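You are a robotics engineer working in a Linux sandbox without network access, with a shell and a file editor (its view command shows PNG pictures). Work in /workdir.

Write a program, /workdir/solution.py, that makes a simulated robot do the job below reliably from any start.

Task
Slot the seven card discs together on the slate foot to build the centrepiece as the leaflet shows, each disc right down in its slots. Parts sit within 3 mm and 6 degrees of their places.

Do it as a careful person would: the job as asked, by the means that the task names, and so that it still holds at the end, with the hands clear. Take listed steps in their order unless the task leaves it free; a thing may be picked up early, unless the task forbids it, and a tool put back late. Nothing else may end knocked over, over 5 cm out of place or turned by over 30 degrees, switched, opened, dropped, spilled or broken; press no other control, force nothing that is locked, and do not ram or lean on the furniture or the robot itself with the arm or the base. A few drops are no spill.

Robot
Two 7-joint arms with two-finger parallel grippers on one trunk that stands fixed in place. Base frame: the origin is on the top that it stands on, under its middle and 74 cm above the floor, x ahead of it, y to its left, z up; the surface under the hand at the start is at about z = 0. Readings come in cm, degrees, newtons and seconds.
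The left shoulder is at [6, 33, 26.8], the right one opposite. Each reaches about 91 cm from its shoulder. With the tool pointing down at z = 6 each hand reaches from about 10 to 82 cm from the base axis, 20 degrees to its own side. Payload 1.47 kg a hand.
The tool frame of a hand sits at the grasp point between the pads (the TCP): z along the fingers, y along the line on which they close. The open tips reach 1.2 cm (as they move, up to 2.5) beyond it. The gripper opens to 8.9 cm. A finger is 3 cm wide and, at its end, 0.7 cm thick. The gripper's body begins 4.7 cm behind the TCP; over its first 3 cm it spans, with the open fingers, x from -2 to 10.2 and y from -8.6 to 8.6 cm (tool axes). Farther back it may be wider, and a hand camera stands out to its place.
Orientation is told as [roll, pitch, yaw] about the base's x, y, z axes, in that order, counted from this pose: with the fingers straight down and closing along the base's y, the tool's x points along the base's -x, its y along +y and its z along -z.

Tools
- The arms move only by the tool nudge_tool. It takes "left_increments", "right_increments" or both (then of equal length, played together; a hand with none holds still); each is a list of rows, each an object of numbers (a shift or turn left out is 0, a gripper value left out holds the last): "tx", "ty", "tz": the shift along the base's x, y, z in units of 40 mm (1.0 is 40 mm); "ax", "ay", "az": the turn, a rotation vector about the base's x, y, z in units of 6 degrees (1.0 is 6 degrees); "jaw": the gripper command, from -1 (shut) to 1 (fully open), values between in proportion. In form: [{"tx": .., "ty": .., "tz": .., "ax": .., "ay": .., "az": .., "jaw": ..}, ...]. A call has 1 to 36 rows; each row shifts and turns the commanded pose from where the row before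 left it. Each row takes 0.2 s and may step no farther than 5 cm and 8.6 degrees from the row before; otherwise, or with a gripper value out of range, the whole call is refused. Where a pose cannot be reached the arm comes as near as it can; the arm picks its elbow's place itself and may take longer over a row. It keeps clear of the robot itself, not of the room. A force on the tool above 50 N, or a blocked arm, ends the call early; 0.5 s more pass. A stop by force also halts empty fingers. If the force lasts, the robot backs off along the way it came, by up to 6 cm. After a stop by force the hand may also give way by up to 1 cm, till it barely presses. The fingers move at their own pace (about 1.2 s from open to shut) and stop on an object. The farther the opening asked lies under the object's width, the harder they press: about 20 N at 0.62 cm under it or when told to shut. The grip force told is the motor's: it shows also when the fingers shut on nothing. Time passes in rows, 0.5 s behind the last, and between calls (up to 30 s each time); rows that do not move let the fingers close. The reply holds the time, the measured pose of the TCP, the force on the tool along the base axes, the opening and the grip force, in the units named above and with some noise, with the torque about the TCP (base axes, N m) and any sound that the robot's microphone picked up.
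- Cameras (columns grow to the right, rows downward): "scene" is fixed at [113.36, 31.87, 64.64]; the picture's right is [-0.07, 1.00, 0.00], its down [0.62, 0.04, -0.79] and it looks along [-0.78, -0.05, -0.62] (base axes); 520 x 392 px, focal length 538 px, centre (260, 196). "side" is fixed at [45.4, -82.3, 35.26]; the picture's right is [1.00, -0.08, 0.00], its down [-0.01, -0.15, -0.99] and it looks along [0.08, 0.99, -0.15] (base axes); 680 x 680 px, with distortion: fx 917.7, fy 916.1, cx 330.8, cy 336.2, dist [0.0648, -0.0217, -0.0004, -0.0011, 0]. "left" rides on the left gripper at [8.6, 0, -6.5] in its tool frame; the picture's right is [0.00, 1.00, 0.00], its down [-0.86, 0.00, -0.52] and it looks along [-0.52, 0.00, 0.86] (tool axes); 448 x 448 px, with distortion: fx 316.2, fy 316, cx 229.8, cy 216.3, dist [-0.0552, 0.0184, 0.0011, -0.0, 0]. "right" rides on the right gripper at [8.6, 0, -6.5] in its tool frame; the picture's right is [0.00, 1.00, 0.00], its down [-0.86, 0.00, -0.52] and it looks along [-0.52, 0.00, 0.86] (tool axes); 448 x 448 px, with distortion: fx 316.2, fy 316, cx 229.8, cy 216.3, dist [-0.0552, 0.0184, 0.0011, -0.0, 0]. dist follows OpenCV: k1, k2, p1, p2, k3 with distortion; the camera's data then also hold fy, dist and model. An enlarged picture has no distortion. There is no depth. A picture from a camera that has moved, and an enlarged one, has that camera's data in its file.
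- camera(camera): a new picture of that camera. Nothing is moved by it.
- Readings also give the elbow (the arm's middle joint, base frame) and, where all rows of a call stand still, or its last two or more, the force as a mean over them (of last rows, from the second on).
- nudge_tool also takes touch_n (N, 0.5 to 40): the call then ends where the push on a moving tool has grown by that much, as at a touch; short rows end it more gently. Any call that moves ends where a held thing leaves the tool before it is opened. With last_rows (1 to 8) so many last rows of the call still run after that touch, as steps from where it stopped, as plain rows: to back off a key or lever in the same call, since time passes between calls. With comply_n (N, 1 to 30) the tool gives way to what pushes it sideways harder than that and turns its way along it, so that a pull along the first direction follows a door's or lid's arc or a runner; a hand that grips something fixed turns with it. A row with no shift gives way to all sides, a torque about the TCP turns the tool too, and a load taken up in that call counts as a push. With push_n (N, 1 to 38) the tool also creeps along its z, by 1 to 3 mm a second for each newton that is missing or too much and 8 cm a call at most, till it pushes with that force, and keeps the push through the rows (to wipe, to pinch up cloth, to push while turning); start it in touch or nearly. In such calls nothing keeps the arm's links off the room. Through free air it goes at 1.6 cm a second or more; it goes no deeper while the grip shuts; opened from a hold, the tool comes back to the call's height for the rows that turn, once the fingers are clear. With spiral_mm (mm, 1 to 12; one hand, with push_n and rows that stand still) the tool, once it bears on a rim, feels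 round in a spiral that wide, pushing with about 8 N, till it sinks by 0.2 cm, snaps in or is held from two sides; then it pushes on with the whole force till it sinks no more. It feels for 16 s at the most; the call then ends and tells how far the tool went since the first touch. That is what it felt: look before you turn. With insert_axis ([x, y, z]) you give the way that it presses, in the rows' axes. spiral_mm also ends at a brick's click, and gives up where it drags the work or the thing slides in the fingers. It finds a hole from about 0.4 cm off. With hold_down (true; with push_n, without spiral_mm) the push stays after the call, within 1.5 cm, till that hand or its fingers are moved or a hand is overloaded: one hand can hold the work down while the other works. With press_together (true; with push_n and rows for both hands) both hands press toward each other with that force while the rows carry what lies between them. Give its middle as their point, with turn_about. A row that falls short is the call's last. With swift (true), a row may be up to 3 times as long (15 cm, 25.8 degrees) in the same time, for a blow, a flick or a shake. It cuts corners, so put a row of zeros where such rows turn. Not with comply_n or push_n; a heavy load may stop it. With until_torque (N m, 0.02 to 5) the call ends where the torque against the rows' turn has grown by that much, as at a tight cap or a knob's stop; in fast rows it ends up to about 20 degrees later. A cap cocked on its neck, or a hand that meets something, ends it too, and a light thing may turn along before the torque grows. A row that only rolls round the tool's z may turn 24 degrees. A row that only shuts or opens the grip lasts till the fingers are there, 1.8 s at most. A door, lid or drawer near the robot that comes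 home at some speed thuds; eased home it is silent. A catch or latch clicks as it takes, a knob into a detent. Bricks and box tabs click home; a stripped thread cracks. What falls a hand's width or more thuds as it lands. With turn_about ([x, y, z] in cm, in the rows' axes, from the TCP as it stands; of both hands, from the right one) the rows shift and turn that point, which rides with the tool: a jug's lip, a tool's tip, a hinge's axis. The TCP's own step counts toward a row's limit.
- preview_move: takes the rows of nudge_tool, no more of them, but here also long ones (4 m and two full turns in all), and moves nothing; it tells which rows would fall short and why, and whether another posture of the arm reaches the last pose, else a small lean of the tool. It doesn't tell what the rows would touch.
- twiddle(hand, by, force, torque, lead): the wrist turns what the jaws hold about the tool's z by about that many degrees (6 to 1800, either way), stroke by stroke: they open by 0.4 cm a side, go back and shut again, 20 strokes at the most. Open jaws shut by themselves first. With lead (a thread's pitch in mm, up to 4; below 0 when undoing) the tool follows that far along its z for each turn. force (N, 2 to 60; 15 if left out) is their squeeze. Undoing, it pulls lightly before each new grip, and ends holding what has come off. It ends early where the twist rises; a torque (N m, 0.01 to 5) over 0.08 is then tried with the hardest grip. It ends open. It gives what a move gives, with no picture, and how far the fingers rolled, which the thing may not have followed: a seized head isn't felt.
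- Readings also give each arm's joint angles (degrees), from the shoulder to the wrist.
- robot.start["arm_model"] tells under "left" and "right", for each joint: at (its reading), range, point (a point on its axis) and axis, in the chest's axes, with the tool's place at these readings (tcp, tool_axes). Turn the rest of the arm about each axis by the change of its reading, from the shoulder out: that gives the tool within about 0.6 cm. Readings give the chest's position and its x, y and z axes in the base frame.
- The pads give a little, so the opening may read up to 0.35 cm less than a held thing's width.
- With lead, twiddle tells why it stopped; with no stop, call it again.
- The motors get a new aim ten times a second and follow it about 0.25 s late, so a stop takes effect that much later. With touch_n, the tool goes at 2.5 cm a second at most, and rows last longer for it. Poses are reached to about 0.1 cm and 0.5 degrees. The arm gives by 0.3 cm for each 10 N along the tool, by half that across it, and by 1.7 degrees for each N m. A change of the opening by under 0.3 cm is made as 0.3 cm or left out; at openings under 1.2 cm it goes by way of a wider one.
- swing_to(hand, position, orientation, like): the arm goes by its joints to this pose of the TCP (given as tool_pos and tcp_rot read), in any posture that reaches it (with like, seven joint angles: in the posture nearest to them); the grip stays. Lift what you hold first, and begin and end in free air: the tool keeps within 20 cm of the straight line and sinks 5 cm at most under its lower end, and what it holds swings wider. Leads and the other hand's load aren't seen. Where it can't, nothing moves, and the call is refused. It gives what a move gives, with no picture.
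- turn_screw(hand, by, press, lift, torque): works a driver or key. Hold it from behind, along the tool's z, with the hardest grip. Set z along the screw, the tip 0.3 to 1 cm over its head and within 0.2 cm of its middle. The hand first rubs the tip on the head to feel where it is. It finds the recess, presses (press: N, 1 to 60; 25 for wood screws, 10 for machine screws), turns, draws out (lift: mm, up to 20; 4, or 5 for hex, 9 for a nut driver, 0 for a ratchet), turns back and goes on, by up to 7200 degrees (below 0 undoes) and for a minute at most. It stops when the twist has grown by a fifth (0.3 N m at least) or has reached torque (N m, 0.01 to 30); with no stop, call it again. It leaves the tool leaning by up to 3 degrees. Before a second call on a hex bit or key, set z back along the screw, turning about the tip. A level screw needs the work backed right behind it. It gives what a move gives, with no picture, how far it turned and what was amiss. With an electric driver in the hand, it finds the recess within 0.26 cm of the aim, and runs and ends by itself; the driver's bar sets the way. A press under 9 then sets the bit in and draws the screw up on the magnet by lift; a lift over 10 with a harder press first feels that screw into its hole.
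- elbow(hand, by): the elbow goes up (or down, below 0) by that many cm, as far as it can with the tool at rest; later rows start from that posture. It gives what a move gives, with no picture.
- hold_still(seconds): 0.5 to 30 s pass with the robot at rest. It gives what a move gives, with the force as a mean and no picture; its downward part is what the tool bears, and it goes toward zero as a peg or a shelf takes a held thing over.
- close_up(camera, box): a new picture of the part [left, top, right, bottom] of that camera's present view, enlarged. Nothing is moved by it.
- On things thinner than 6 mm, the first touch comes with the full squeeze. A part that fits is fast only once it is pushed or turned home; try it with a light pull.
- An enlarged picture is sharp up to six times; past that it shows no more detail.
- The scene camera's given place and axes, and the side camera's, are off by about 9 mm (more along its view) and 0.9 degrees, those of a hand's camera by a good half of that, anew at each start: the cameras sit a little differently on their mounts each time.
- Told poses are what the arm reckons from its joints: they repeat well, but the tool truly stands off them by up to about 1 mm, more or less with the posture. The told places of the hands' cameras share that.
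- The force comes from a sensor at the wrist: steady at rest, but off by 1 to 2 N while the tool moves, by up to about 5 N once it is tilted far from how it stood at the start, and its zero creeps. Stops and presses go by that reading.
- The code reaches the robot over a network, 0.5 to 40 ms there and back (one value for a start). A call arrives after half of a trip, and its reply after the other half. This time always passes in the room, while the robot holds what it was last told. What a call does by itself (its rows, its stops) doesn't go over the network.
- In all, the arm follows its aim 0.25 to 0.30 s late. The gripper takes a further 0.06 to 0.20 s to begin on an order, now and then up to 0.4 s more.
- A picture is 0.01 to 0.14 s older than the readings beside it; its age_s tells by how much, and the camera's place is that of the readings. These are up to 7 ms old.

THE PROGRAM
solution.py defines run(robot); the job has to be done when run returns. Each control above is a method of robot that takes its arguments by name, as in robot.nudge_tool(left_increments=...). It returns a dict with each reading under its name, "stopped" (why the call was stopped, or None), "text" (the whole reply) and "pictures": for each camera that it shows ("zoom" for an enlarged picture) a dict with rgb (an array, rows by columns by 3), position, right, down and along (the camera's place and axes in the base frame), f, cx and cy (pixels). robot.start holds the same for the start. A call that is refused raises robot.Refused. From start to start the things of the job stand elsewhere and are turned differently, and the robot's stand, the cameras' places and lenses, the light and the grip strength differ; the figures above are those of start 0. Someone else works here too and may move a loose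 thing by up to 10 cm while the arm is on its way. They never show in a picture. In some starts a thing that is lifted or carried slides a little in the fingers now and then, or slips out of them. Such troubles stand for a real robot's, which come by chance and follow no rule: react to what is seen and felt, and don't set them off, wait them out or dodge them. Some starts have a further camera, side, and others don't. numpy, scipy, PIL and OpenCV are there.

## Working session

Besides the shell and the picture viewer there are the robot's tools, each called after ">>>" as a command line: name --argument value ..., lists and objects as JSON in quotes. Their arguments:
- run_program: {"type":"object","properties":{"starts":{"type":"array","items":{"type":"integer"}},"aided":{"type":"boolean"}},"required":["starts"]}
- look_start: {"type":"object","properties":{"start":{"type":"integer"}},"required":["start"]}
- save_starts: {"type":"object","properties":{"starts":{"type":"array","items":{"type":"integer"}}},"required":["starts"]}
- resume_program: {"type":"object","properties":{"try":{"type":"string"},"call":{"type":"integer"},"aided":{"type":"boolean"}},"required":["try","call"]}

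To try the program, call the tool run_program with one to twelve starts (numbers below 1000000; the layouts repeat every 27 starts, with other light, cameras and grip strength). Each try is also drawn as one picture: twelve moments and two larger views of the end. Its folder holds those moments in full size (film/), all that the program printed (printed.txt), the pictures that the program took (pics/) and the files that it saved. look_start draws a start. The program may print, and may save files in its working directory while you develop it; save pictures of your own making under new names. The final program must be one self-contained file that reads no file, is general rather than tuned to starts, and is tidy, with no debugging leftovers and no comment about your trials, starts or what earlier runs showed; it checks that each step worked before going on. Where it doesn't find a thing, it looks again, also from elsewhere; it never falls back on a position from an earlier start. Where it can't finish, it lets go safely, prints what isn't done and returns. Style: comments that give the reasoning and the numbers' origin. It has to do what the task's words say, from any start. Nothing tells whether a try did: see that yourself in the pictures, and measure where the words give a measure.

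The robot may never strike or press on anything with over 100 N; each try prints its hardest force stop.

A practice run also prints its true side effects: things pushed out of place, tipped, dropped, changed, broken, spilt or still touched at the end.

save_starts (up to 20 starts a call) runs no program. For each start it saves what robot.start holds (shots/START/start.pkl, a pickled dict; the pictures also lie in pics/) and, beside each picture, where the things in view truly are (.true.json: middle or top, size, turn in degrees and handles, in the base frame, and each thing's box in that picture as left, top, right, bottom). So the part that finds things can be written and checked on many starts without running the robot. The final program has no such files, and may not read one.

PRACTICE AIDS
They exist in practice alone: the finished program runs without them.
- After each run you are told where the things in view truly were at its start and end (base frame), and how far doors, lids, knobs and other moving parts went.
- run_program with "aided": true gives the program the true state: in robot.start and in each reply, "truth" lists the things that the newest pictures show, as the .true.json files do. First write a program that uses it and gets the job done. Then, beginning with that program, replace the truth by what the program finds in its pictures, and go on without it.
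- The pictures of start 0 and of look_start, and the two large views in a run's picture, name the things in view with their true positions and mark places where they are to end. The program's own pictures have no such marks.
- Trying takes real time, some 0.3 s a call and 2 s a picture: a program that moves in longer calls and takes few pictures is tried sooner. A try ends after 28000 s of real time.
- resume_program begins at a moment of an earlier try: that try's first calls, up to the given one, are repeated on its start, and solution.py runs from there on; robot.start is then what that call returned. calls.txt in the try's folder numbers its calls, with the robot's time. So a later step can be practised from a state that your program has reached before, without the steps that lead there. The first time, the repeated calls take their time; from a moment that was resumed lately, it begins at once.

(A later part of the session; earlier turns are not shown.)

```bash
cd /workdir; cat src/c_arm.py src/d_fit.py src/e_plan.py
```

```text
# ---------------------------------------------------------------- the arms' geometry

def balls(a, b, radius, count):
    """Spheres (x, y, z, radius) strung from a to b."""
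    return [(*p, radius) for p in np.linspace(a, b, count)]


# Points on the seven joint axes and the TCP, from the shoulder, with all joints at zero
# (robot.start["arm_model"] turned back to zero).  Joints 1, 3, 5, 7 then turn about z and
# the others about y; the left arm is the right one's mirror image.
JOINTS = np.array([[0, 0, 0], [0, 0, 0], [0, 0, 29.3], [5.25, 0, 29.3],
                   [-2.5, 0, 63.55], [-2.5, 0, 63.55], [-10.1, 0, 73.25]])
TCP_AT_ZERO = pose(-10.1, 0, 88.24, yaw=180)
# Spheres that cover the column and links 1 to 6 in that posture, sized from side views.
LINK_BALLS = [balls((0, 0, -24), (0, 0, -11), 5.0, 4),
              balls((0, 0, -6), (0, 0, 0), 5.2, 2),
              balls((0, 6, 0), (0, 6, 7), 5.2, 2) + balls((0, 4, 13), (0, 0, 19), 4.8, 2),
              balls((0, 0, 23), (5.25, 0, 29.3), 5.0, 2),
              balls((5.25, -6, 29.3), (1, -5.5, 37), 4.8, 3) + balls((-2.5, -2, 44), (-2.5, 0, 50), 4.5, 2),
              balls((-2.5, 0, 54), (-2.5, 5, 63.5), 4.3, 3),
              balls((-2.5, 0, 63.5), (-10.1, 0, 63.5), 4.5, 2) + [(-10.1, 0, 69, 4.3)]]
# The same in the tool's frame: gripper body, camera and its stalk, and the box opposite.
PALM_BALLS = (balls((0, -2, -9), (0, 2, -9), 3.8, 2) + [(0, 0, -14, 4.5)]
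              + [(9.7, 0, -7.6, 2.3), (6, 0, -10.5, 1.5), (-4.7, 0, -11, 2.5)])
# The trunk between the arms, in the base frame: socket, bracket and the mast leaning back.
TRUNK_BALLS = np.array([(0, 0, 3, 5), (0, 0, 8, 4.5), (5.3, 0, 11.3, 2.8), (-5, 0, 12, 4.5)]
                       + balls((-1, 0, 14), (-16, 0, 80), 2.5, 14))


FULL_OPENING = 8.9


def tip_reach(opening):
    """How far the fingertips lie beyond the TCP: on their 5.5 cm links they go from 1.2 (open) to 2.5."""
    return 1.2 + math.sqrt(5.5 ** 2 - (3.55 - (FULL_OPENING - opening) / 2) ** 2) - 4.2


def hand_balls(opening):
    """Spheres that cover a hand closely, for work between the discs: tips, pads, finger roots, links and palm."""
    tip, pad = tip_reach(opening), opening / 2
    finger = [(x, pad + radius, tip - back, radius)
              for radius, backs, count in ((0.4, (0.4, 1.0), 5), (0.85, (1.9, 2.8), 3), (1.4, (4.4,), 2))
              for back in backs for x in np.linspace(-1, 1, count) * max(1.55 - radius, 0.5)]
    finger += balls((0, pad + 2.4, tip - 6.1), (0, 3.5, -9), 2.0, 3)[:2]
    return np.array(finger + [(x, -y, z, radius) for x, y, z, radius in finger] + PALM_BALLS)


def turn(axis, degrees):
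    """Rotation matrices about x, y or z (axis 0, 1, 2) for an array of angles."""
    K = np.cross(np.eye(3), np.eye(3)[axis])
    a = np.radians(degrees)[..., None, None]
    return np.eye(3) + np.sin(a) * K + (1 - np.cos(a)) * (K @ K)


class Arm:
    """Forward and inverse kinematics of one arm, for many postures at once."""

    def __init__(self, model, chest):
        self.low, self.high = np.array(model["range"]).T
        self.shoulder = np.add(chest, model["point"][0])
        self.mirror = np.sign(model["axis"][0][2])
        self.signs = np.where(np.arange(7) % 2, 1.0, self.mirror)
        self.cover(FULL_OPENING)

    def cover(self, opening):
        """Lay out the spheres for this opening; the last one holds the fingers and a disc in them."""
        knuckle = opening / 2 + 2.6
        links = LINK_BALLS + [PALM_BALLS + balls((0, -knuckle, -4.7), (0, knuckle, -4.7), 2.2, 2) + [(0, 0, 2.2, 4.0)]]
        self.link = np.array([i for i, link in enumerate(links) for _ in link])
        self.local = np.array([(x, y * self.mirror, z, 1) for link in links for x, y, z, _ in link])
        self.radii = np.array([ball[3] for link in links for ball in link])

    def frames(self, q):
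        """Poses of the column, links 1 to 6 and the tool: (postures, 8, 4, 4)."""
        q = np.atleast_2d(q) * self.signs
        T = np.tile(pose(*self.shoulder), (len(q), 8, 1, 1))
        for i in range(7):
            step = np.tile(np.eye(4), (len(q), 1, 1))
            step[:, :3, :3] = turn(1 if i % 2 else 2, q[:, i])
            step[:, :3, 3] = JOINTS[i] - step[:, :3, :3] @ JOINTS[i]
            T[:, i + 1] = T[:, i] @ step
        T[:, 7] = T[:, 7] @ TCP_AT_ZERO
        return T

    def tool(self, q):
        return self.frames(q)[0, 7]

    def centres(self, q):
        """Where the covering spheres are: (postures, spheres, 3)."""
        return np.einsum("nsij,sj->nsi", self.frames(q)[:, self.link, :3], self.local)

    def postures(self, T):
        """All postures that put the tool at T, with joint 7 as the free parameter."""
        q7 = np.arange(-170.0, 170.0, 0.5)
        R6 = (T @ inv(TCP_AT_ZERO))[:3, :3] @ turn(2, -q7)
        wrist = T[:3, 3] - self.shoulder - R6 @ (TCP_AT_ZERO[:3, 3] - JOINTS[4])
        upper, fore = JOINTS[3], JOINTS[4] - JOINTS[3]
        with np.errstate(invalid="ignore"):
            # The wrist's distance from the shoulder fixes the elbow's bend.
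            cos = (np.sum(wrist ** 2, 1) - upper @ upper - fore @ fore) / (2 * math.hypot(*upper) * math.hypot(*fore))
            q4 = np.degrees(np.arccos(cos) + math.atan2(upper[0], upper[2]) - math.atan2(fore[0], fore[2]))
            # The line from shoulder to wrist, seen from link 4 and from link 6, gives joints 5 and 6.
            v = turn(1, -q4) @ upper + fore
            w = np.einsum("nji,nj->ni", R6, wrist)
            bend = np.degrees(np.arcsin(-w[:, 1] / v[:, 0]))
        found = []
        for q5 in (bend, wrap(180 - bend)):
            q6 = wrap(np.degrees(np.arctan2(np.cos(np.radians(q5)) * v[:, 0], v[:, 2]) - np.arctan2(w[:, 0], w[:, 2])))
            R3 = R6 @ turn(1, -q6) @ turn(2, -q5) @ turn(1, -q4)
            for s in (1, -1):
                q1 = np.degrees(np.arctan2(s * R3[:, 1, 2], s * R3[:, 0, 2]))
                q2 = s * np.degrees(np.arccos(np.clip(R3[:, 2, 2], -1, 1)))
                q3 = np.degrees(np.arctan2(s * R3[:, 2, 1], -s * R3[:, 2, 0]))
                found.append(np.c_[q1, q2, q3, q4, q5, q6, q7] * self.signs)
        q = np.vstack(found)
        return q[np.all((q > self.low + 3) & (q < self.high - 3), axis=1)]

    def strain(self, q):
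        """How awkward postures are: twisted out of the upright plane, stretched, or near a joint's stop."""
        twisted = np.abs(q[:, 2]) / 15 + np.abs(wrap(q[:, 4], 180)) / 15 + 3 * (np.abs(q[:, 4]) > 90)
        stretched = np.maximum(50 - q[:, 3], 0) ** 2 / 150
        cramped = np.sum(np.maximum(30 - np.minimum(q - self.low, self.high - q), 0) ** 2, 1) / 150
        return twisted + stretched + cramped + np.maximum(np.abs(q[:, 6]) - 90, 0) ** 2 / 1000


# ---------------------------------------------------------------- fitting shapes to pictures

class View:
    """A picture, freed of lens distortion, with its camera (x right, y down, z along the view)."""

    def __init__(self, picture):
        self.f, self.centre = picture["f"], np.array([picture["cx"], picture["cy"]])
        self.rgb = np.ascontiguousarray(picture["rgb"], np.uint8)
        if "dist" in picture:
            lens = [np.array([[self.f, 0, self.centre[0] - 0.5], [0, fy, self.centre[1] - 0.5], [0, 0, 1]])
                    for fy in (picture["fy"], self.f)]
            self.rgb = cv2.undistort(self.rgb, lens[0], np.array(picture["dist"], float), None, lens[1])
        self.size = np.array(self.rgb.shape[1::-1])
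        self.camera = np.eye(4)
        self.camera[:3, :3] = Rotation.from_matrix(np.c_[picture["right"], picture["down"], picture["along"]]).as_matrix()
        self.camera[:3, 3] = picture["position"]
        self.in_front = []          # (plate, pose) of things that only hide others, like the fingers
        # The square root evens out edges in shadow and in light.
        self.smooth = cv2.GaussianBlur(16 * np.sqrt(self.rgb.astype(np.float32) + 12), (0, 0), 0.9)
        self.slopes = [cv2.Sobel(self.smooth, cv2.CV_32F, dx, 1 - dx, scale=1 / 8) for dx in (1, 0)]
        self.steepness = np.sqrt(np.sum(self.slopes[0] ** 2 + self.slopes[1] ** 2, 2)) + 1e-6
        self.grain = max(0.4, float(np.median(self.steepness)))     # most pixels lie on no edge

    def project(self, points):
        q = carry(inv(self.camera), points)
        return self.centre - 0.5 + self.f * q[..., :2] / np.maximum(q[..., 2:], 1e-3)

    def inside(self, pixels, margin=3):
        return np.all((pixels >= margin) & (pixels < self.size - 1 - margin), axis=-1)

    def pixels_per_cm(self, point):
        return self.f / np.linalg.norm(point - self.camera[:3, 3])

    def edges(self, plate, T, others=()):
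        """Points of a plate's edges that show here (plate's frame), and their normals in the picture."""
        eye = self.camera[:3, 3]
        index = np.flatnonzero(plate.showing(carry(inv(T), eye)))
        index = index[self.inside(self.project(carry(T, plate.points[index])))]
        for other, where in [(plate, T), *others, *self.in_front]:
            index = index[~other.hides(carry(inv(where), eye), carry(inv(where) @ T, plate.points[index]))]
        points = plate.points[index]
        along = self.project(carry(T, points + 0.01 * plate.directions[index])) - self.project(carry(T, points))
        # An edge that points at the camera shrinks to nothing and has no normal.
        long_enough = np.linalg.norm(along, axis=1) > 0.002 * self.pixels_per_cm(T[:3, 3])
        return points[long_enough], unit(along[long_enough])[:, ::-1] * [1, -1]

    def certainty(self, steepness):
        """0 for a change of colour that grain could make, rising to 1 for a clear edge."""
        return np.clip((steepness - 1.6 * self.grain) / (2 + 2 * self.grain), 0, 1)

    def nearest_edge(self, pixels, normals, reach):
        """Distance along each normal to the likeliest edge, and that edge's certainty."""
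        if not len(pixels):
            return np.zeros(0), np.zeros(0)
        grid = (pixels[:, None, None] + np.arange(-reach - 2, reach + 3)[:, None, None] * normals[:, None, None]
                + np.arange(-1, 2)[:, None] * (normals[:, ::-1] * [1, -1])[:, None, None]).astype(np.float32)
        colours = cv2.remap(self.smooth, grid.reshape(len(pixels), -1, 2), None, cv2.INTER_LINEAR,
                            borderMode=cv2.BORDER_REPLICATE).reshape(*grid.shape[:3], 3).mean(2)
        g = np.linalg.norm(colours[:, 2:] - colours[:, :-2], axis=2) / 2
        before, here, after = g[:, :-2], g[:, 1:-1], g[:, 2:]
        offsets = np.arange(-reach, reach + 1) + 0.5 * (before - after) / np.minimum(before - 2 * here + after, -1e-6)
        weight = np.where((here >= before) & (here > after), self.certainty(here), 0)
        best = np.argmax(weight * np.exp(-1.5 * np.minimum(np.abs(offsets) / reach, 3) ** 2), axis=1)
        rows = np.arange(len(pixels))
        return np.where(weight[rows, best] > 0, offsets[rows, best], 0), weight[rows, best]

    def edge_maps(self, tolerance):
        """For eight directions, how much of such an edge lies within so many pixels."""
        size = 2 * int(tolerance / 2) + 1
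        maps = []
        for a in np.arange(8) * math.pi / 8:
            g = np.linalg.norm(self.slopes[0] * math.cos(a) + self.slopes[1] * math.sin(a), axis=2)
            g = cv2.dilate(cv2.blur(self.certainty(g) * (g / self.steepness) ** 8, (3, 3)), np.ones((size, size)))
            maps.append(cv2.GaussianBlur(g, (0, 0), max(0.5, tolerance / 2)))
        return np.array(maps)


class Fit:
    """Lays a model on pictures.

    layout(x) gives the model as a list of (plate, pose) for parameters x that are within about
    `spread` of zero.  `others` only hide parts of it.  cameras(x), if given, moves the views too.
    """

    def __init__(self, views, layout, spread, others=(), cameras=None):
        self.views, self.layout, self.others, self.cameras = views, layout, list(others), cameras
        self.spread = np.array(spread, float)
        self.x = np.zeros(len(spread))

    def parts(self, x):
        if self.cameras:
            for view, camera in zip(self.views, self.cameras(x)):
                view.camera = camera
        return self.layout(x)

    def linearise(self):
        """The model's edge points in all views, and how their pixels move with the parameters."""
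        parts = self.parts(self.x)
        groups = [(k, i, *view.edges(plate, T, parts[:i] + parts[i + 1:] + self.others))
                  for k, view in enumerate(self.views) for i, (plate, T) in enumerate(parts)]

        def pixels(x):
            poses = [T for _, T in self.parts(x)]
            return np.vstack([self.views[k].project(carry(poses[i], points)) for k, i, points, _ in groups])

        moved = np.stack([pixels(self.x + d) for d in np.diag(self.spread / 1000)], axis=-1)
        self.pixels = pixels(self.x)
        self.slope = (moved - self.pixels[..., None]) * 1000
        self.normals = np.vstack([g[3] for g in groups])
        self.view_of, self.part_of = (np.concatenate([np.full(len(g[2]), g[j]) for g in groups]) for j in (0, 1))
        self.across = np.einsum("ni,nij->nj", self.normals, self.slope)

    def search(self, share=1.0, beam=12):
        """Try the whole range of the parameters, coarse to fine, keeping the best few at each scale."""
        self.linearise()
        if len(self.pixels) < 10:
            return self
        some = slice(None, None, 1 + len(self.pixels) // 400)
        pixels, slope, view_of = self.pixels[some], self.slope[some] * share, self.view_of[some]
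        direction = np.rint(np.arctan2(*self.normals[some].T[::-1]) * 8 / math.pi).astype(int) % 8
        # Step along the combinations of parameters that move the edges independently, each by a like number of pixels.
        _, gain, axes = np.linalg.svd(self.across * share / math.sqrt(len(self.across)), full_matrices=False)
        gain, reach = np.maximum(gain, 1e-6), np.abs(axes).sum(1)
        step = 1.5
        while np.prod(2 * np.rint(gain * reach / step) + 1) > 30000:
            step *= 2
        tries, counts = np.zeros((1, len(self.x))), np.rint(gain * reach / step)
        while step > 1:
            around = np.array(list(itertools.product(*(np.arange(-c, c + 1) for c in counts)))) * step / gain @ axes
            tries = np.unique((tries[:, None] + around).reshape(-1, len(self.x)).round(6), axis=0)
            tries = tries[np.abs(tries).max(1) <= max(1.15, np.abs(tries).max(1).min())]
            score = np.zeros(len(tries))
            for k, view in enumerate(self.views):
                own, maps = view_of == k, view.edge_maps(1.3 * step)
                for rows in np.array_split(np.arange(len(tries)), 1 + len(tries) // 2000):
                    at = np.clip(pixels[own] + np.moveaxis(slope[own] @ tries[rows].T, -1, 0) + 0.5, 0, view.size - 1).astype(int)
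                    score[rows] += maps[direction[own], at[..., 1], at[..., 0]].sum(1)
            tries = tries[np.argsort(-score)[:beam]]
            step /= 2
            counts = np.minimum(np.rint(gain * reach / step), 1)
        self.x = self.x + tries[0] * share * self.spread
        return self

    def match(self, reach):
        self.linearise()
        self.offsets, self.weights = np.zeros((2, len(self.pixels)))
        for k, view in enumerate(self.views):
            own = self.view_of == k
            self.offsets[own], self.weights[own] = view.nearest_edge(self.pixels[own], self.normals[own], reach)

    def refine(self, reaches=(5, 4, 3, 2, 2)):
        """Robust least squares on the distances to the nearest edges."""
        for reach in reaches:
            self.match(reach)
            step = np.zeros(len(self.x))
            for _ in range(6):
                # Far misses belong to other edges and count for little.
                w = self.weights / (1 + ((self.across @ step - self.offsets) / (reach / 2.5)) ** 2) ** 2
                normal = (self.across.T * w) @ self.across + np.eye(len(step))
                step = np.linalg.solve(normal, (self.across.T * w) @ self.offsets - self.x / self.spread)
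            self.x = self.x + step * self.spread
        self.match(2)
        return self

    def support(self, part=None, view=None):
        """The share of the showing edge points that lie on an edge of the picture."""
        own = (self.part_of == part if part is not None else True) & (self.view_of == view if view is not None else True)
        own = np.broadcast_to(own, self.weights.shape)
        return np.sum((self.weights > 0.1) & (np.abs(self.offsets) < 1.3) & own) / max(own.sum(), 20)


# ---------------------------------------------------------------- ways through free air

class Planner:
    """Picks postures for one arm, and ways between them, that keep clear of all that is known."""

    def __init__(self, arm, solids, spheres, area, floor, comfort):
        self.arm, self.solids, self.spheres, self.area, self.floor = arm, solids, spheres, area, floor
        self.comfort = comfort      # a swing that passes closer than this to anything costs more
        self.top = corners(solids)[:, 2].max() if solids else 0.0

    def clearance(self, q, at_work=False):
        """Each posture's least gap to the table, the things, the other arm, the trunk and itself.

        A hand at work is left to a closer check against the table and the things.
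        """
        arm = self.arm
        centres = arm.centres(q)
        own = (arm.link >= 2) & ~(at_work & (np.arange(len(arm.link)) == len(arm.link) - 1))
        points, radii = centres[:, own], arm.radii[own]
        gaps = points[..., 2] - self.floor * (arm.link[own] >= 4)
        low = points[..., 2] - radii < self.top + 6
        gaps[low] = np.minimum(gaps[low], distance(points[low], self.solids))
        gaps[:, at_work & (arm.link[own] == 7)] = np.inf
        apart = cdist(points.reshape(-1, 3), self.spheres[:, :3]) - self.spheres[:, 3]
        gaps = np.minimum(gaps, apart.min(1).reshape(gaps.shape))
        far, near = arm.link >= 5, arm.link <= 2
        folded = np.linalg.norm(centres[:, far, None] - centres[:, None, near], axis=3) - arm.radii[near]
        return np.minimum((gaps - radii).min(1), (folded.min(2) - arm.radii[far]).min(1))

    def overhang(self, q):
        """How far each posture sticks out of the area that is known to be free of walls."""
        outside = (self.arm.centres(q)[..., :2] @ self.area[:, :2].T + self.area[:, 2]).max(2)
        return np.maximum((outside + self.arm.radii).max(1), 0)

    def risk(self, q, at_work=False):
        # The robot stops of its own accord where these spheres come within 1 to 2 cm of its other parts.
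        gap = self.clearance(q, at_work)
        tight = np.maximum(5 - gap, 0) ** 2 / 2 + 20 * np.maximum(2.2 - gap, 0)
        return np.where(gap > 0.8, tight + self.overhang(q) ** 2 / 25, np.inf)

    def posture(self, T, near=None, at_work=False):
        """The cost of the best posture for a pose of the tool, and that posture."""
        q = self.arm.postures(T)
        if not len(q):
            return np.inf, None
        cost = self.arm.strain(q)
        if near is not None:
            cost = cost + np.abs(q - near).max(1) / 8
        # The least strained ones, and a sample of the rest in case those run into something.
        order = np.argsort(cost)
        some = np.r_[order[:4], order[4::1 + len(q) // 60]]
        cost = cost[some] + self.risk(q[some], at_work)
        return cost.min(), q[some[np.argmin(cost)]]

    def stroke(self, work, far):
        """The cost of going straight from the pose `far` to the pose `work`, and the postures at both."""
        cost, at_work = self.posture(work, at_work=True)
        more, at_far = self.posture(far, near=at_work) if cost < np.inf else (np.inf, None)
        return cost + more, at_work, at_far

    def swing_cost(self, a, b, margin):
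        """The cost of turning all joints evenly from a to b."""
        travel = np.abs(b - a).max()
        q = np.linspace(a, b, 3 + int(travel / 3))
        tool = self.arm.frames(q)[:, 7, :3, 3]
        # swing_to itself refuses to bow out by 20 cm or to sag by 5.
        bow = np.linalg.norm(tool - np.linspace(tool[0], tool[-1], len(q)), axis=1).max()
        if bow > 15 or tool[:, 2].min() < min(tool[0, 2], tool[-1, 2]) - 3.5:
            return np.inf
        gap = self.clearance(q)
        if gap.min() < margin:
            return np.inf
        return 1 + travel / 60 + np.sum(np.maximum(self.comfort - gap, 0) ** 2 + self.overhang(q) ** 2 / 12) / 10

    def stops(self, start, goal, shuffle):
        """Postures that a way may lead through: higher up, and more or less far out from the column."""
        found, column = [], self.arm.shoulder[:2]
        for q, rise, pull in itertools.product((start, goal), (8, 20, 35), (0, 1)):
            T = self.arm.tool(q)
            out = T[:2, 3] - column
            found.append(self.posture(pose(*pull * (36 * unit(out) - out), rise) @ T, near=q)[1])
        found = [q for q in found if q is not None]
        ends = [start, goal] + found
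        for _ in range(12 + shuffle):
            a, b = (ends[i] for i in RANDOM.integers(len(ends), size=2))
            found.append(a + (b - a) * RANDOM.uniform(0.3, 0.7) + RANDOM.normal(0, shuffle / 4, 7))
        return [q for q in found if np.all((q > self.arm.low + 3) & (q < self.arm.high - 3))]

    def way(self, start, goal, refused=()):
        """The postures to swing through, by a cheapest-first search that tests swings only when it must."""
        margin = min(2.0, self.clearance(np.array([start, goal])).min() - 0.3)
        for shuffle in (0, 40, 100):
            nodes = [start, goal] + self.stops(start, goal, shuffle)
            queue, reached = [(0.0, 0.0, True, [0])], set()
            while queue:
                _, cost, tested, path = heapq.heappop(queue)
                here = nodes[path[-1]]
                if path[-1] in reached or (len(path) == 2 and any(np.allclose(here, q, atol=2) for q in refused)):
                    continue
                still = 0 if path[-1] == 1 else 1 + np.abs(goal - here).max() / 60
                if not tested:
                    cost += self.swing_cost(nodes[path[-2]], here, margin)
                    if cost < np.inf:
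                        heapq.heappush(queue, (cost + still, cost, True, path))
                elif path[-1] == 1:
                    return [nodes[i] for i in path[1:]]
                else:
                    reached.add(path[-1])
                    for i in set(range(len(nodes))) - reached:
                        least = (2 - (i == 1)) + (np.abs(nodes[i] - here).max() + np.abs(goal - nodes[i]).max()) / 60
                        heapq.heappush(queue, (cost + least, cost, False, path + [i]))
        raise NoWay("no clear way for the arm")
```

```bash
cd /workdir; cat src/f_body.py src/g_find.py
```

```text
# ---------------------------------------------------------------- moving and looking

FULL_OPENING = 8.9
GAP = 1.8                       # the jaws' opening round a disc: room for 7 mm of error each side
# One nearly shut finger from the hand camera's side (tool y, z), a little too large; it hides things.
FINGER = Plate([(-0.05, 2.5), (-0.05, -4.5), (3.8, -4.5), (2.4, -1.0), (1.6, -0.8), (1.6, 1.3), (0.8, 1.3), (0.8, 2.5)],
               3.4, 2.0)


def other(hand):
    return HANDS[hand == HANDS[0]]


class Body:
    """The robot: its readings, its moves and its cameras."""

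    def __init__(self, robot, things):
        self.robot, self.things, self.readings = robot, things, dict(robot.start)
        self.arms = {hand: Arm(robot.start["arm_model"][hand], robot.start["chest position"]) for hand in HANDS}
        self.lenses = {name: View(picture) for name, picture in robot.start["pictures"].items()}
        self.mounts = {hand: inv(self.tool(hand)) @ self.lenses[hand].camera for hand in HANDS}
        self.camera_errors = {}     # from a hand camera's told pose to its true one, once measured
        self.first_places = [self.tool(hand)[:2, 3] for hand in HANDS]
        self.floor = LEAFLET_TOP    # the hands stay above the tallest thing until all are found

    def call(self, control, **arguments):
        reply = getattr(self.robot, control)(**arguments)
        self.readings.update(reply)
        return reply

    def tool(self, hand):
        T = pose(*self.readings[hand + "_tool_pos"])
        T[:3, :3] = Rotation.from_euler("xyz", self.readings[hand + "_tcp_rot"], degrees=True).as_matrix()
        return T @ DOWN

    def joints(self, hand):
        return np.array(self.readings[hand + "_joint angles"], float)

    def opening(self, hand):
        return self.readings[hand + "_gripper_width"]

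    def spheres(self, hand, last_link=7):
        arm = self.arms[hand]
        return np.c_[arm.centres(self.joints(hand))[0], arm.radii][arm.link <= last_link]

    # Straight moves, close to the work

    def move(self, hand, T, step=2.5, rest=0, **options):
        """Go straight to T; returns why the move was stopped, if it was."""
        here = self.tool(hand)
        shift, turning = T[:3, 3] - here[:3, 3], rotvec(T @ inv(here))
        count = max(1, math.ceil(np.linalg.norm(shift) / step), math.ceil(np.linalg.norm(turning) / 6))
        row = dict(zip(("tx", "ty", "tz", "ax", "ay", "az"), (np.r_[shift / 4, turning / 6] / count).tolist()))
        rows = [row] * count + [{"tx": 0.0}] * rest
        return self.call("nudge_tool", **{hand + "_increments": rows}, **options)["stopped"]

    def lift(self, hand, rise, **options):
        return self.move(hand, pose(z=rise) @ self.tool(hand), **options)

    def settle(self, hand, T, point):
        """Bring a point of the tool to where it is at T, as closely as the joints' friction lets it."""
        for _ in range(4):
            here = self.tool(hand)
            miss = carry(T, point) - carry(here, point)
            askew = np.linalg.norm(rotvec(T @ inv(here))) > 0.4
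            if np.linalg.norm(miss[:2]) < 0.05 and abs(miss[2]) < 0.12 and not askew:
                break
            # A joint that comes unstuck overshoots, so a small miss is only made up in part.
            self.move(hand, T if askew or np.linalg.norm(miss) > 0.2 else pose(*0.6 * miss) @ here, rest=2)
        return np.linalg.norm(carry(T, point) - carry(self.tool(hand), point))

    def jaws(self, hand, opening):
        self.call("nudge_tool", **{hand + "_increments": [{"jaw": 2 * opening / FULL_OPENING - 1}]})

    # Swings, through free air

    def planner(self, hand, alone=False):
        """alone: as if the other arm, apart from its column, had already made room."""
        known = [thing for thing in self.things if thing.T is not None]
        # Walls cannot stand where the arms have been, nor where a hand is meant to work.
        spots = [(arm.shoulder[:2], 13) for arm in self.arms.values()] + [(xy, 8) for xy in self.first_places]
        spots += [(c[:2], 0 if isinstance(thing, Leaflet) else 12) for thing in known for c in thing.corners()]
        ring = turn(2, np.arange(0, 360, 30))[:, :2, 0]
        area = ConvexHull(np.vstack([xy + radius * ring for xy, radius in spots])).equations
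        spheres = np.vstack([TRUNK_BALLS, self.spheres(other(hand), 1 if alone else 7)])
        return Planner(self.arms[hand], [box for thing in known for box in thing.boxes()], spheres, area, self.floor)

    def swing(self, hand, goal):
        """Go to a posture by a clear way; the way is planned anew wherever the arm did otherwise."""
        arm, refused, way = self.arms[hand], [], []
        for _ in range(14):
            way = way or self.planner(hand).way(self.joints(hand), goal, refused)
            q = way.pop(0)
            T = arm.tool(q)
            orientation = Rotation.from_matrix((T @ DOWN)[:3, :3]).as_euler("xyz", degrees=True)
            try:
                stopped = self.call("swing_to", hand=hand, position=T[:3, 3].tolist(),
                                    orientation=orientation.tolist(), like=q.tolist())["stopped"]
            except self.robot.Refused:
                refused, way = refused + [q], []
                if sum(np.array_equal(q, goal) for q in refused) > 2:
                    break
                continue
            if stopped:
                raise Trouble(f"the {hand} arm was stopped on its way: {stopped}")
            if not way:
                return
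            if np.abs(self.joints(hand) - q).max() > 8:
                way = []
        raise NoWay(f"the {hand} arm found no way")

    def make_room(self, hand, postures):
        """Move the other arm aside if it is close to any of these postures."""
        idle, arm = self.arms[other(hand)], self.arms[hand]
        used, radii = arm.centres(postures).reshape(-1, 3), np.tile(arm.radii, len(postures))
        movable = idle.link >= 2

        def crowding(q):
            gaps = (cdist(idle.centres(q)[0, movable], used) - radii).min(1) - idle.radii[movable]
            wanted = np.where(idle.link[movable] > 2, 10, 5)
            return np.max(np.maximum(wanted - gaps, 0) ** 2 / 2 + 20 * np.maximum(2.5 - gaps, 0))

        now = self.joints(other(hand))
        if crowding(now) < 3:
            return
        # Resting postures, with the hand high and pointing down.  While the upper arm stands about upright,
        # joints 1 and 3 can turn against each other, which swings the shoulder's bulge out of the way.
        rests = np.array([(idle.mirror * bearing - twisted, back, twisted, 85 - back, 0, 95, 0)
                          for bearing in range(-105, 106, 15) for back in (-5, -20) for twisted in range(-90, 91, 30)], float)
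        rests = rests[np.all((rests > idle.low + 10) & (rests < idle.high - 10), axis=1)]
        costs = (self.planner(other(hand)).risk(rests) + [crowding(q) for q in rests]
                 + np.abs(rests[:, 2]) / 45 + np.abs(rests - now)[:, :6].max(1) / 60)
        if costs.min() < crowding(now):
            self.swing(other(hand), rests[np.argmin(costs)])

    def go(self, hand, posture, then=()):
        """Swing to a posture, with room for the postures that are to follow it."""
        self.make_room(hand, np.vstack([np.linspace(self.joints(hand), posture, 6), *then]))
        self.swing(hand, posture)

    def visit(self, choices, near=None):
        """Go to the handiest of several (penalty, hand, pose); returns that hand."""
        planners, options = {hand: self.planner(hand, alone=True) for hand in HANDS}, []
        for penalty, hand, T in sorted(choices, key=lambda choice: choice[0]):
            if len(options) >= 3 and penalty > options[2][0]:
                break
            cost, q = planners[hand].posture(T, self.joints(hand) if near is None else near)
            if cost < np.inf:
                options = sorted(options + [(penalty + cost, hand, q)], key=lambda option: option[0])
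        for _, hand, q in options[:3]:
            try:
                self.go(hand, q)
                return hand
            except NoWay:
                pass
        raise NoWay("no hand can get to a place to look from")

    # Pictures

    def look(self, camera, points=None, still=False):
        """A picture of the present view, enlarged to just take in these points."""
        lens, box = self.lenses[camera], None
        if camera in HANDS:
            if not still:
                self.call("hold_still", seconds=0.5)        # the arm trails its aim, the picture the readings
            lens.camera = self.tool(camera) @ self.mounts[camera]
        if points is not None:
            pixels = lens.project(points)
            low, high = np.clip([pixels.min(0) - 10, pixels.max(0) + 10], 0, lens.size)
            if np.all(high - low > 20) and np.all(high - low < 0.9 * lens.size):
                box = [*np.floor(low).astype(int).tolist(), *np.ceil(high).astype(int).tolist()]
        if box:
            view = View(self.robot.close_up(camera=camera, box=box)["pictures"]["zoom"])
        else:
            view = View(self.robot.camera(camera=camera)["pictures"][camera])
        if camera in HANDS:
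            view.camera = view.camera @ self.camera_errors.get(camera, np.eye(4))
            view.in_front = [(FINGER, self.tool(camera) @ pose(y=side * self.opening(camera) / 2, yaw=side * 90))
                             for side in (-1, 1)]
        return view

    def glance(self, camera):
        standing = [self.spheres(hand) for hand in HANDS if hand != camera] + [self.spheres(hand, 4) for hand in HANDS]
        return Glance(self.look(camera), np.vstack([TRUNK_BALLS, *standing]))


# ---------------------------------------------------------------- finding things by their colours

# Each material's ln(red / green), ln(green / blue) and ln(green), less those of the teal table top
# in the same picture, and their scatter; measured over many cameras and lights.
PAINTS = {"table": ((0.04, 0.00, 0.0), (0.05, 0.035, 0.4)),
          "wood": ((0.49, 0.29, 0.0), (0.08, 0.10, 0.25)),
          "slate": ((0.27, -0.03, -0.35), (0.04, 0.03, 0.22)),
          "brass": ((0.48, 0.75, -0.7), (0.08, 0.18, 0.5)),
          "paper": ((0.31, 0.06, 0.4), (0.05, 0.04, 0.3)),
          "pink": ((0.60, 0.09, -0.1), (0.05, 0.05, 0.3)),
          "grey": ((0.32, 0.06, 0.25), (0.05, 0.06, 0.3)),
          "green": ((0.05, 0.30, 0.1), (0.05, 0.06, 0.3)),
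          "gold": ((0.45, 0.58, 0.2), (0.06, 0.08, 0.3))}
CARDS = ("pink", "grey", "green", "gold")


def tint(rgb):
    red, green, blue = np.moveaxis(np.log(np.asarray(rgb, np.float32) + 4), -1, 0)
    return np.stack([red - green, green - blue, green], axis=-1)


def unlikeness(tints, paint):
    middle, scatter = PAINTS[paint]
    return np.sum(((tints - middle) / scatter) ** 2, axis=-1)


def table_tint(tints):
    """The tint of the table: that of the most teal fifth of the pixels that are not nearly black."""
    tints = tints[tints[:, 2] >= min(3.5, np.median(tints[:, 2]))]
    redness = tints[:, 0] - 0.6 * tints[:, 1]
    # The limits are the table's under the strongest colour casts, in case little of it shows.
    return np.clip(np.median(tints[redness <= np.percentile(redness, 20)], 0), (-0.45, -0.22, 4.0), (-0.17, 0.06, 5.2))


class Glance:
    """A whole picture, sorted by material, with the robot blanked out."""

    def __init__(self, view, spheres):
        self.view = view
        self.open = np.zeros(view.rgb.shape[:2], np.uint8)
        self.open[1:-1, 1:-1] = 1
        depths = carry(inv(view.camera), spheres[:, :3])[:, 2]
        for pixel, depth, radius in zip(view.project(spheres[:, :3]), depths, spheres[:, 3]):
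            if depth > radius + 1:
                cv2.circle(self.open, np.rint(pixel).astype(int), round(view.f * radius / depth), 0, -1)
        for plate, T in view.in_front:
            outline = cv2.convexHull(np.rint(view.project(carry(T, plate.points))).astype(np.int32))
            cv2.fillConvexPoly(self.open, outline, 0)
        tints = tint(cv2.GaussianBlur(view.rgb, (0, 0), 0.8))
        self.balance = table_tint(tints[self.open > 0] if self.open.any() else tints[0])
        like = {paint: 1 / (1 + (unlikeness(tints - self.balance, paint) / 9) ** 3) for paint in PAINTS}
        table, wood = like["table"], like["wood"]
        card = np.max([like[paint] for paint in CARDS], 0)
        dark = np.clip(3 * (cv2.blur(tints[..., 2], (61, 61)) - tints[..., 2]), 0, 1) * (1 - table)
        # The brown floor passes for wood or brass, but lies outside the table's outline.
        self.bare = cv2.erode((table > 0.7).astype(np.uint8) * self.open, np.ones((5, 5)))
        top = np.zeros_like(self.bare)
        if self.bare.any():
            cv2.fillConvexPoly(top, cv2.convexHull(cv2.findNonZero(self.bare)), 1)
        top = cv2.dilate(top, np.ones((9, 9)))
        # What each kind of spot gains or loses by what is seen there.  Bare table round a thing
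        # proves little by itself, so it gains little.
        gains = {"table": 1.3 * table - 0.8,
                 "board": top * np.maximum(2 * wood, 0.9 * card) - table - 0.6,
                 "card": 1.2 * np.maximum(card, wood) - table - 0.5,
                 "slate": 2 * top * np.maximum(like["slate"], like["brass"] / 2) - table - 0.7,
                 "brass": 3 * top * cv2.dilate(like["brass"], np.ones((5, 5))) - table - 1,
                 "paper": 1.5 * like["paper"] * (1 - dark) - 2 * table - 0.6,
                 "print": 3 * dark - 2 * table - 1}
        self.gains = {kind: (gain * self.open).astype(np.float32) for kind, gain in gains.items()}

    def score(self, spots, places):
        """How well a thing's spots fit this picture, for each of the places (x, y, yaw)."""
        view, total = self.view, np.zeros(len(places), np.float32)
        eye, axes = view.camera[:3, 3], view.camera[:3, :3].astype(np.float32)
        turns = turn(2, places[:, 2]).astype(np.float32)
        away = (np.c_[places[:, :2], 0 * places[:, 0]] - eye).astype(np.float32)
        away_own = np.einsum("nji,nj->ni", turns, away)
        origin, to_camera = away @ axes, np.einsum("ji,njk->nik", axes, turns)
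        for kind, point, normal in spots:
            q = origin + to_camera @ point
            pixels = (view.centre + view.f * q[:, :2] / np.maximum(q[:, 2:], 1e-3)).clip(0, view.size - 1).astype(int)
            facing = -(away_own + point) @ normal / np.maximum(q[:, 2], 1e-3)
            total += self.gains[kind][pixels[:, 1], pixels[:, 0]] * np.clip(4 * facing - 0.3, 0, 1)
        # A near picture counts for more than a far one.
        return total / len(spots) * np.minimum(view.f / np.linalg.norm(away, axis=1) / 6, 2)


def spots_of(thing):
    """Sample spots on and round a thing: (kind, point, the side from which it shows)."""
    up, spots = (0, 0, 1), []
    ring = turn(2, np.arange(15, 360, 30))[:, :, 0]
    if isinstance(thing, Leaflet):
        def panel(foot, x, s):
            slope = np.array([0, LEAFLET_RIDGE - foot, LEAFLET_TOP])
            return (x, foot, 0) + s * unit(slope), (0, np.sign(foot) * slope[2], abs(slope[1]))

        spots += [("paper", *panel(LEAFLET_FRONT, x, s)) for x in (-20, -7, 7, 20) for s in (1, 13.5, 28.5)]
        spots += [("paper", *panel(LEAFLET_FRONT, x, 6.3)) for x in (-9, 4.5, 19.5)]
        spots += [("paper", *panel(LEAFLET_BACK, x, s)) for x in (-20, 0, 20) for s in (4, 25)]
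        # The dark round plan at the lower right, and the foot drawn at the upper left.
        spots += [("print", *panel(LEAFLET_FRONT, 12.5 + 3.5 * x, 6.3 + 3.5 * s)) for x, s, _ in ring[::2]]
        spots += [("print", *panel(LEAFLET_FRONT, x, 18)) for x in (-17, -13)]
        spots += [("table", (x, LEAFLET_FRONT - 2, 0), (0, -1, 0.6)) for x in range(-20, 21, 8)]
        spots += [("table", (x, y, 0), (x, 0, 12)) for x in (-23.5, 23.5) for y in (-8, -2, 6)]
        spots += [("table", (x, LEAFLET_BACK + 2.5, 0), (0, 1, 0.3)) for x in (-16, 0, 16)]
    elif isinstance(thing, Rack):
        end = thing.length / 2
        spots += [("board", (x, y, RACK_TOP), up) for x in (-2.9, 0, 2.9) for y in np.linspace(0.7 - end, end - 0.7, 7)]
        spots += [("table", (x, y, 0), (x, 0, 2)) for x in (-5, 5) for y in np.linspace(1 - end, end - 1, 5)]
        spots += [("table", (x, side * (end + 1.8), 0), (0, side, 0.6)) for x in (-2.5, 0, 2.5) for side in (-1, 1)]
    else:
        spots += [("slate", (5.2 * x, 5.2 * y, FOOT_TOP), (x, y, 1 if thing.discs() else 4)) for x, y, _ in ring]
        spots += [("table", (7.6 * x, 7.6 * y, 0), (x, y, 1)) for x, y, _ in ring]
        if len(thing.discs()) < 3:
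            spots += [("brass", (x, y, FOOT_TOP + 1.5), up) for x in (-2.7, 0, 2.7) for y in PAIR]
    for disc, x, side in itertools.product(thing.discs(), (-2.2, 2.2), (-1, 1)):
        spots.append(("card", carry(disc.place, (x, 0, 1.2)), side * disc.place[:3, 1]))
    return [(kind, np.float32(point), np.float32(unit(np.array(side, float)))) for kind, point, side in spots]


def likeliest(thing, glances, places, count=1, middle=None):
    """The best (score, pose) of a thing among the places (x, y, yaw), each polished, none close to another.

    Of places that no picture shows, those nearest to `middle` come first.
    """
    spots = spots_of(thing)

    def scores(some):
        total = sum(glance.score(spots, some) for glance in glances)
        return total if middle is None else total - np.hypot(*(some[:, :2] - middle).T) / 2000

    found, rough = [], scores(places)
    while len(found) < count and len(places):
        starts = places[np.argsort(-rough)[:5]]
        for step in (1.0, 0.5):
            starts = (starts[:, None] + np.array(list(itertools.product((-1, 0, 1), repeat=3))) * (step, step, 5 * step)).reshape(-1, 3)
            fine = scores(starts)
            starts = starts[np.argsort(-fine)[:5]]
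        found.append((fine.max(), pose(*starts[0, :2], 0, starts[0, 2])))
        far = np.hypot(*(places[:, :2] - starts[0, :2]).T) > 8
        places, rough = places[far], rough[far]
    return sorted(found, key=lambda entry: -entry[0])


def places_in(low, high, step, yaws):
    return np.stack(np.meshgrid(np.arange(low[0], high[0], step), np.arange(low[1], high[1], step), yaws), -1).reshape(-1, 3)
```

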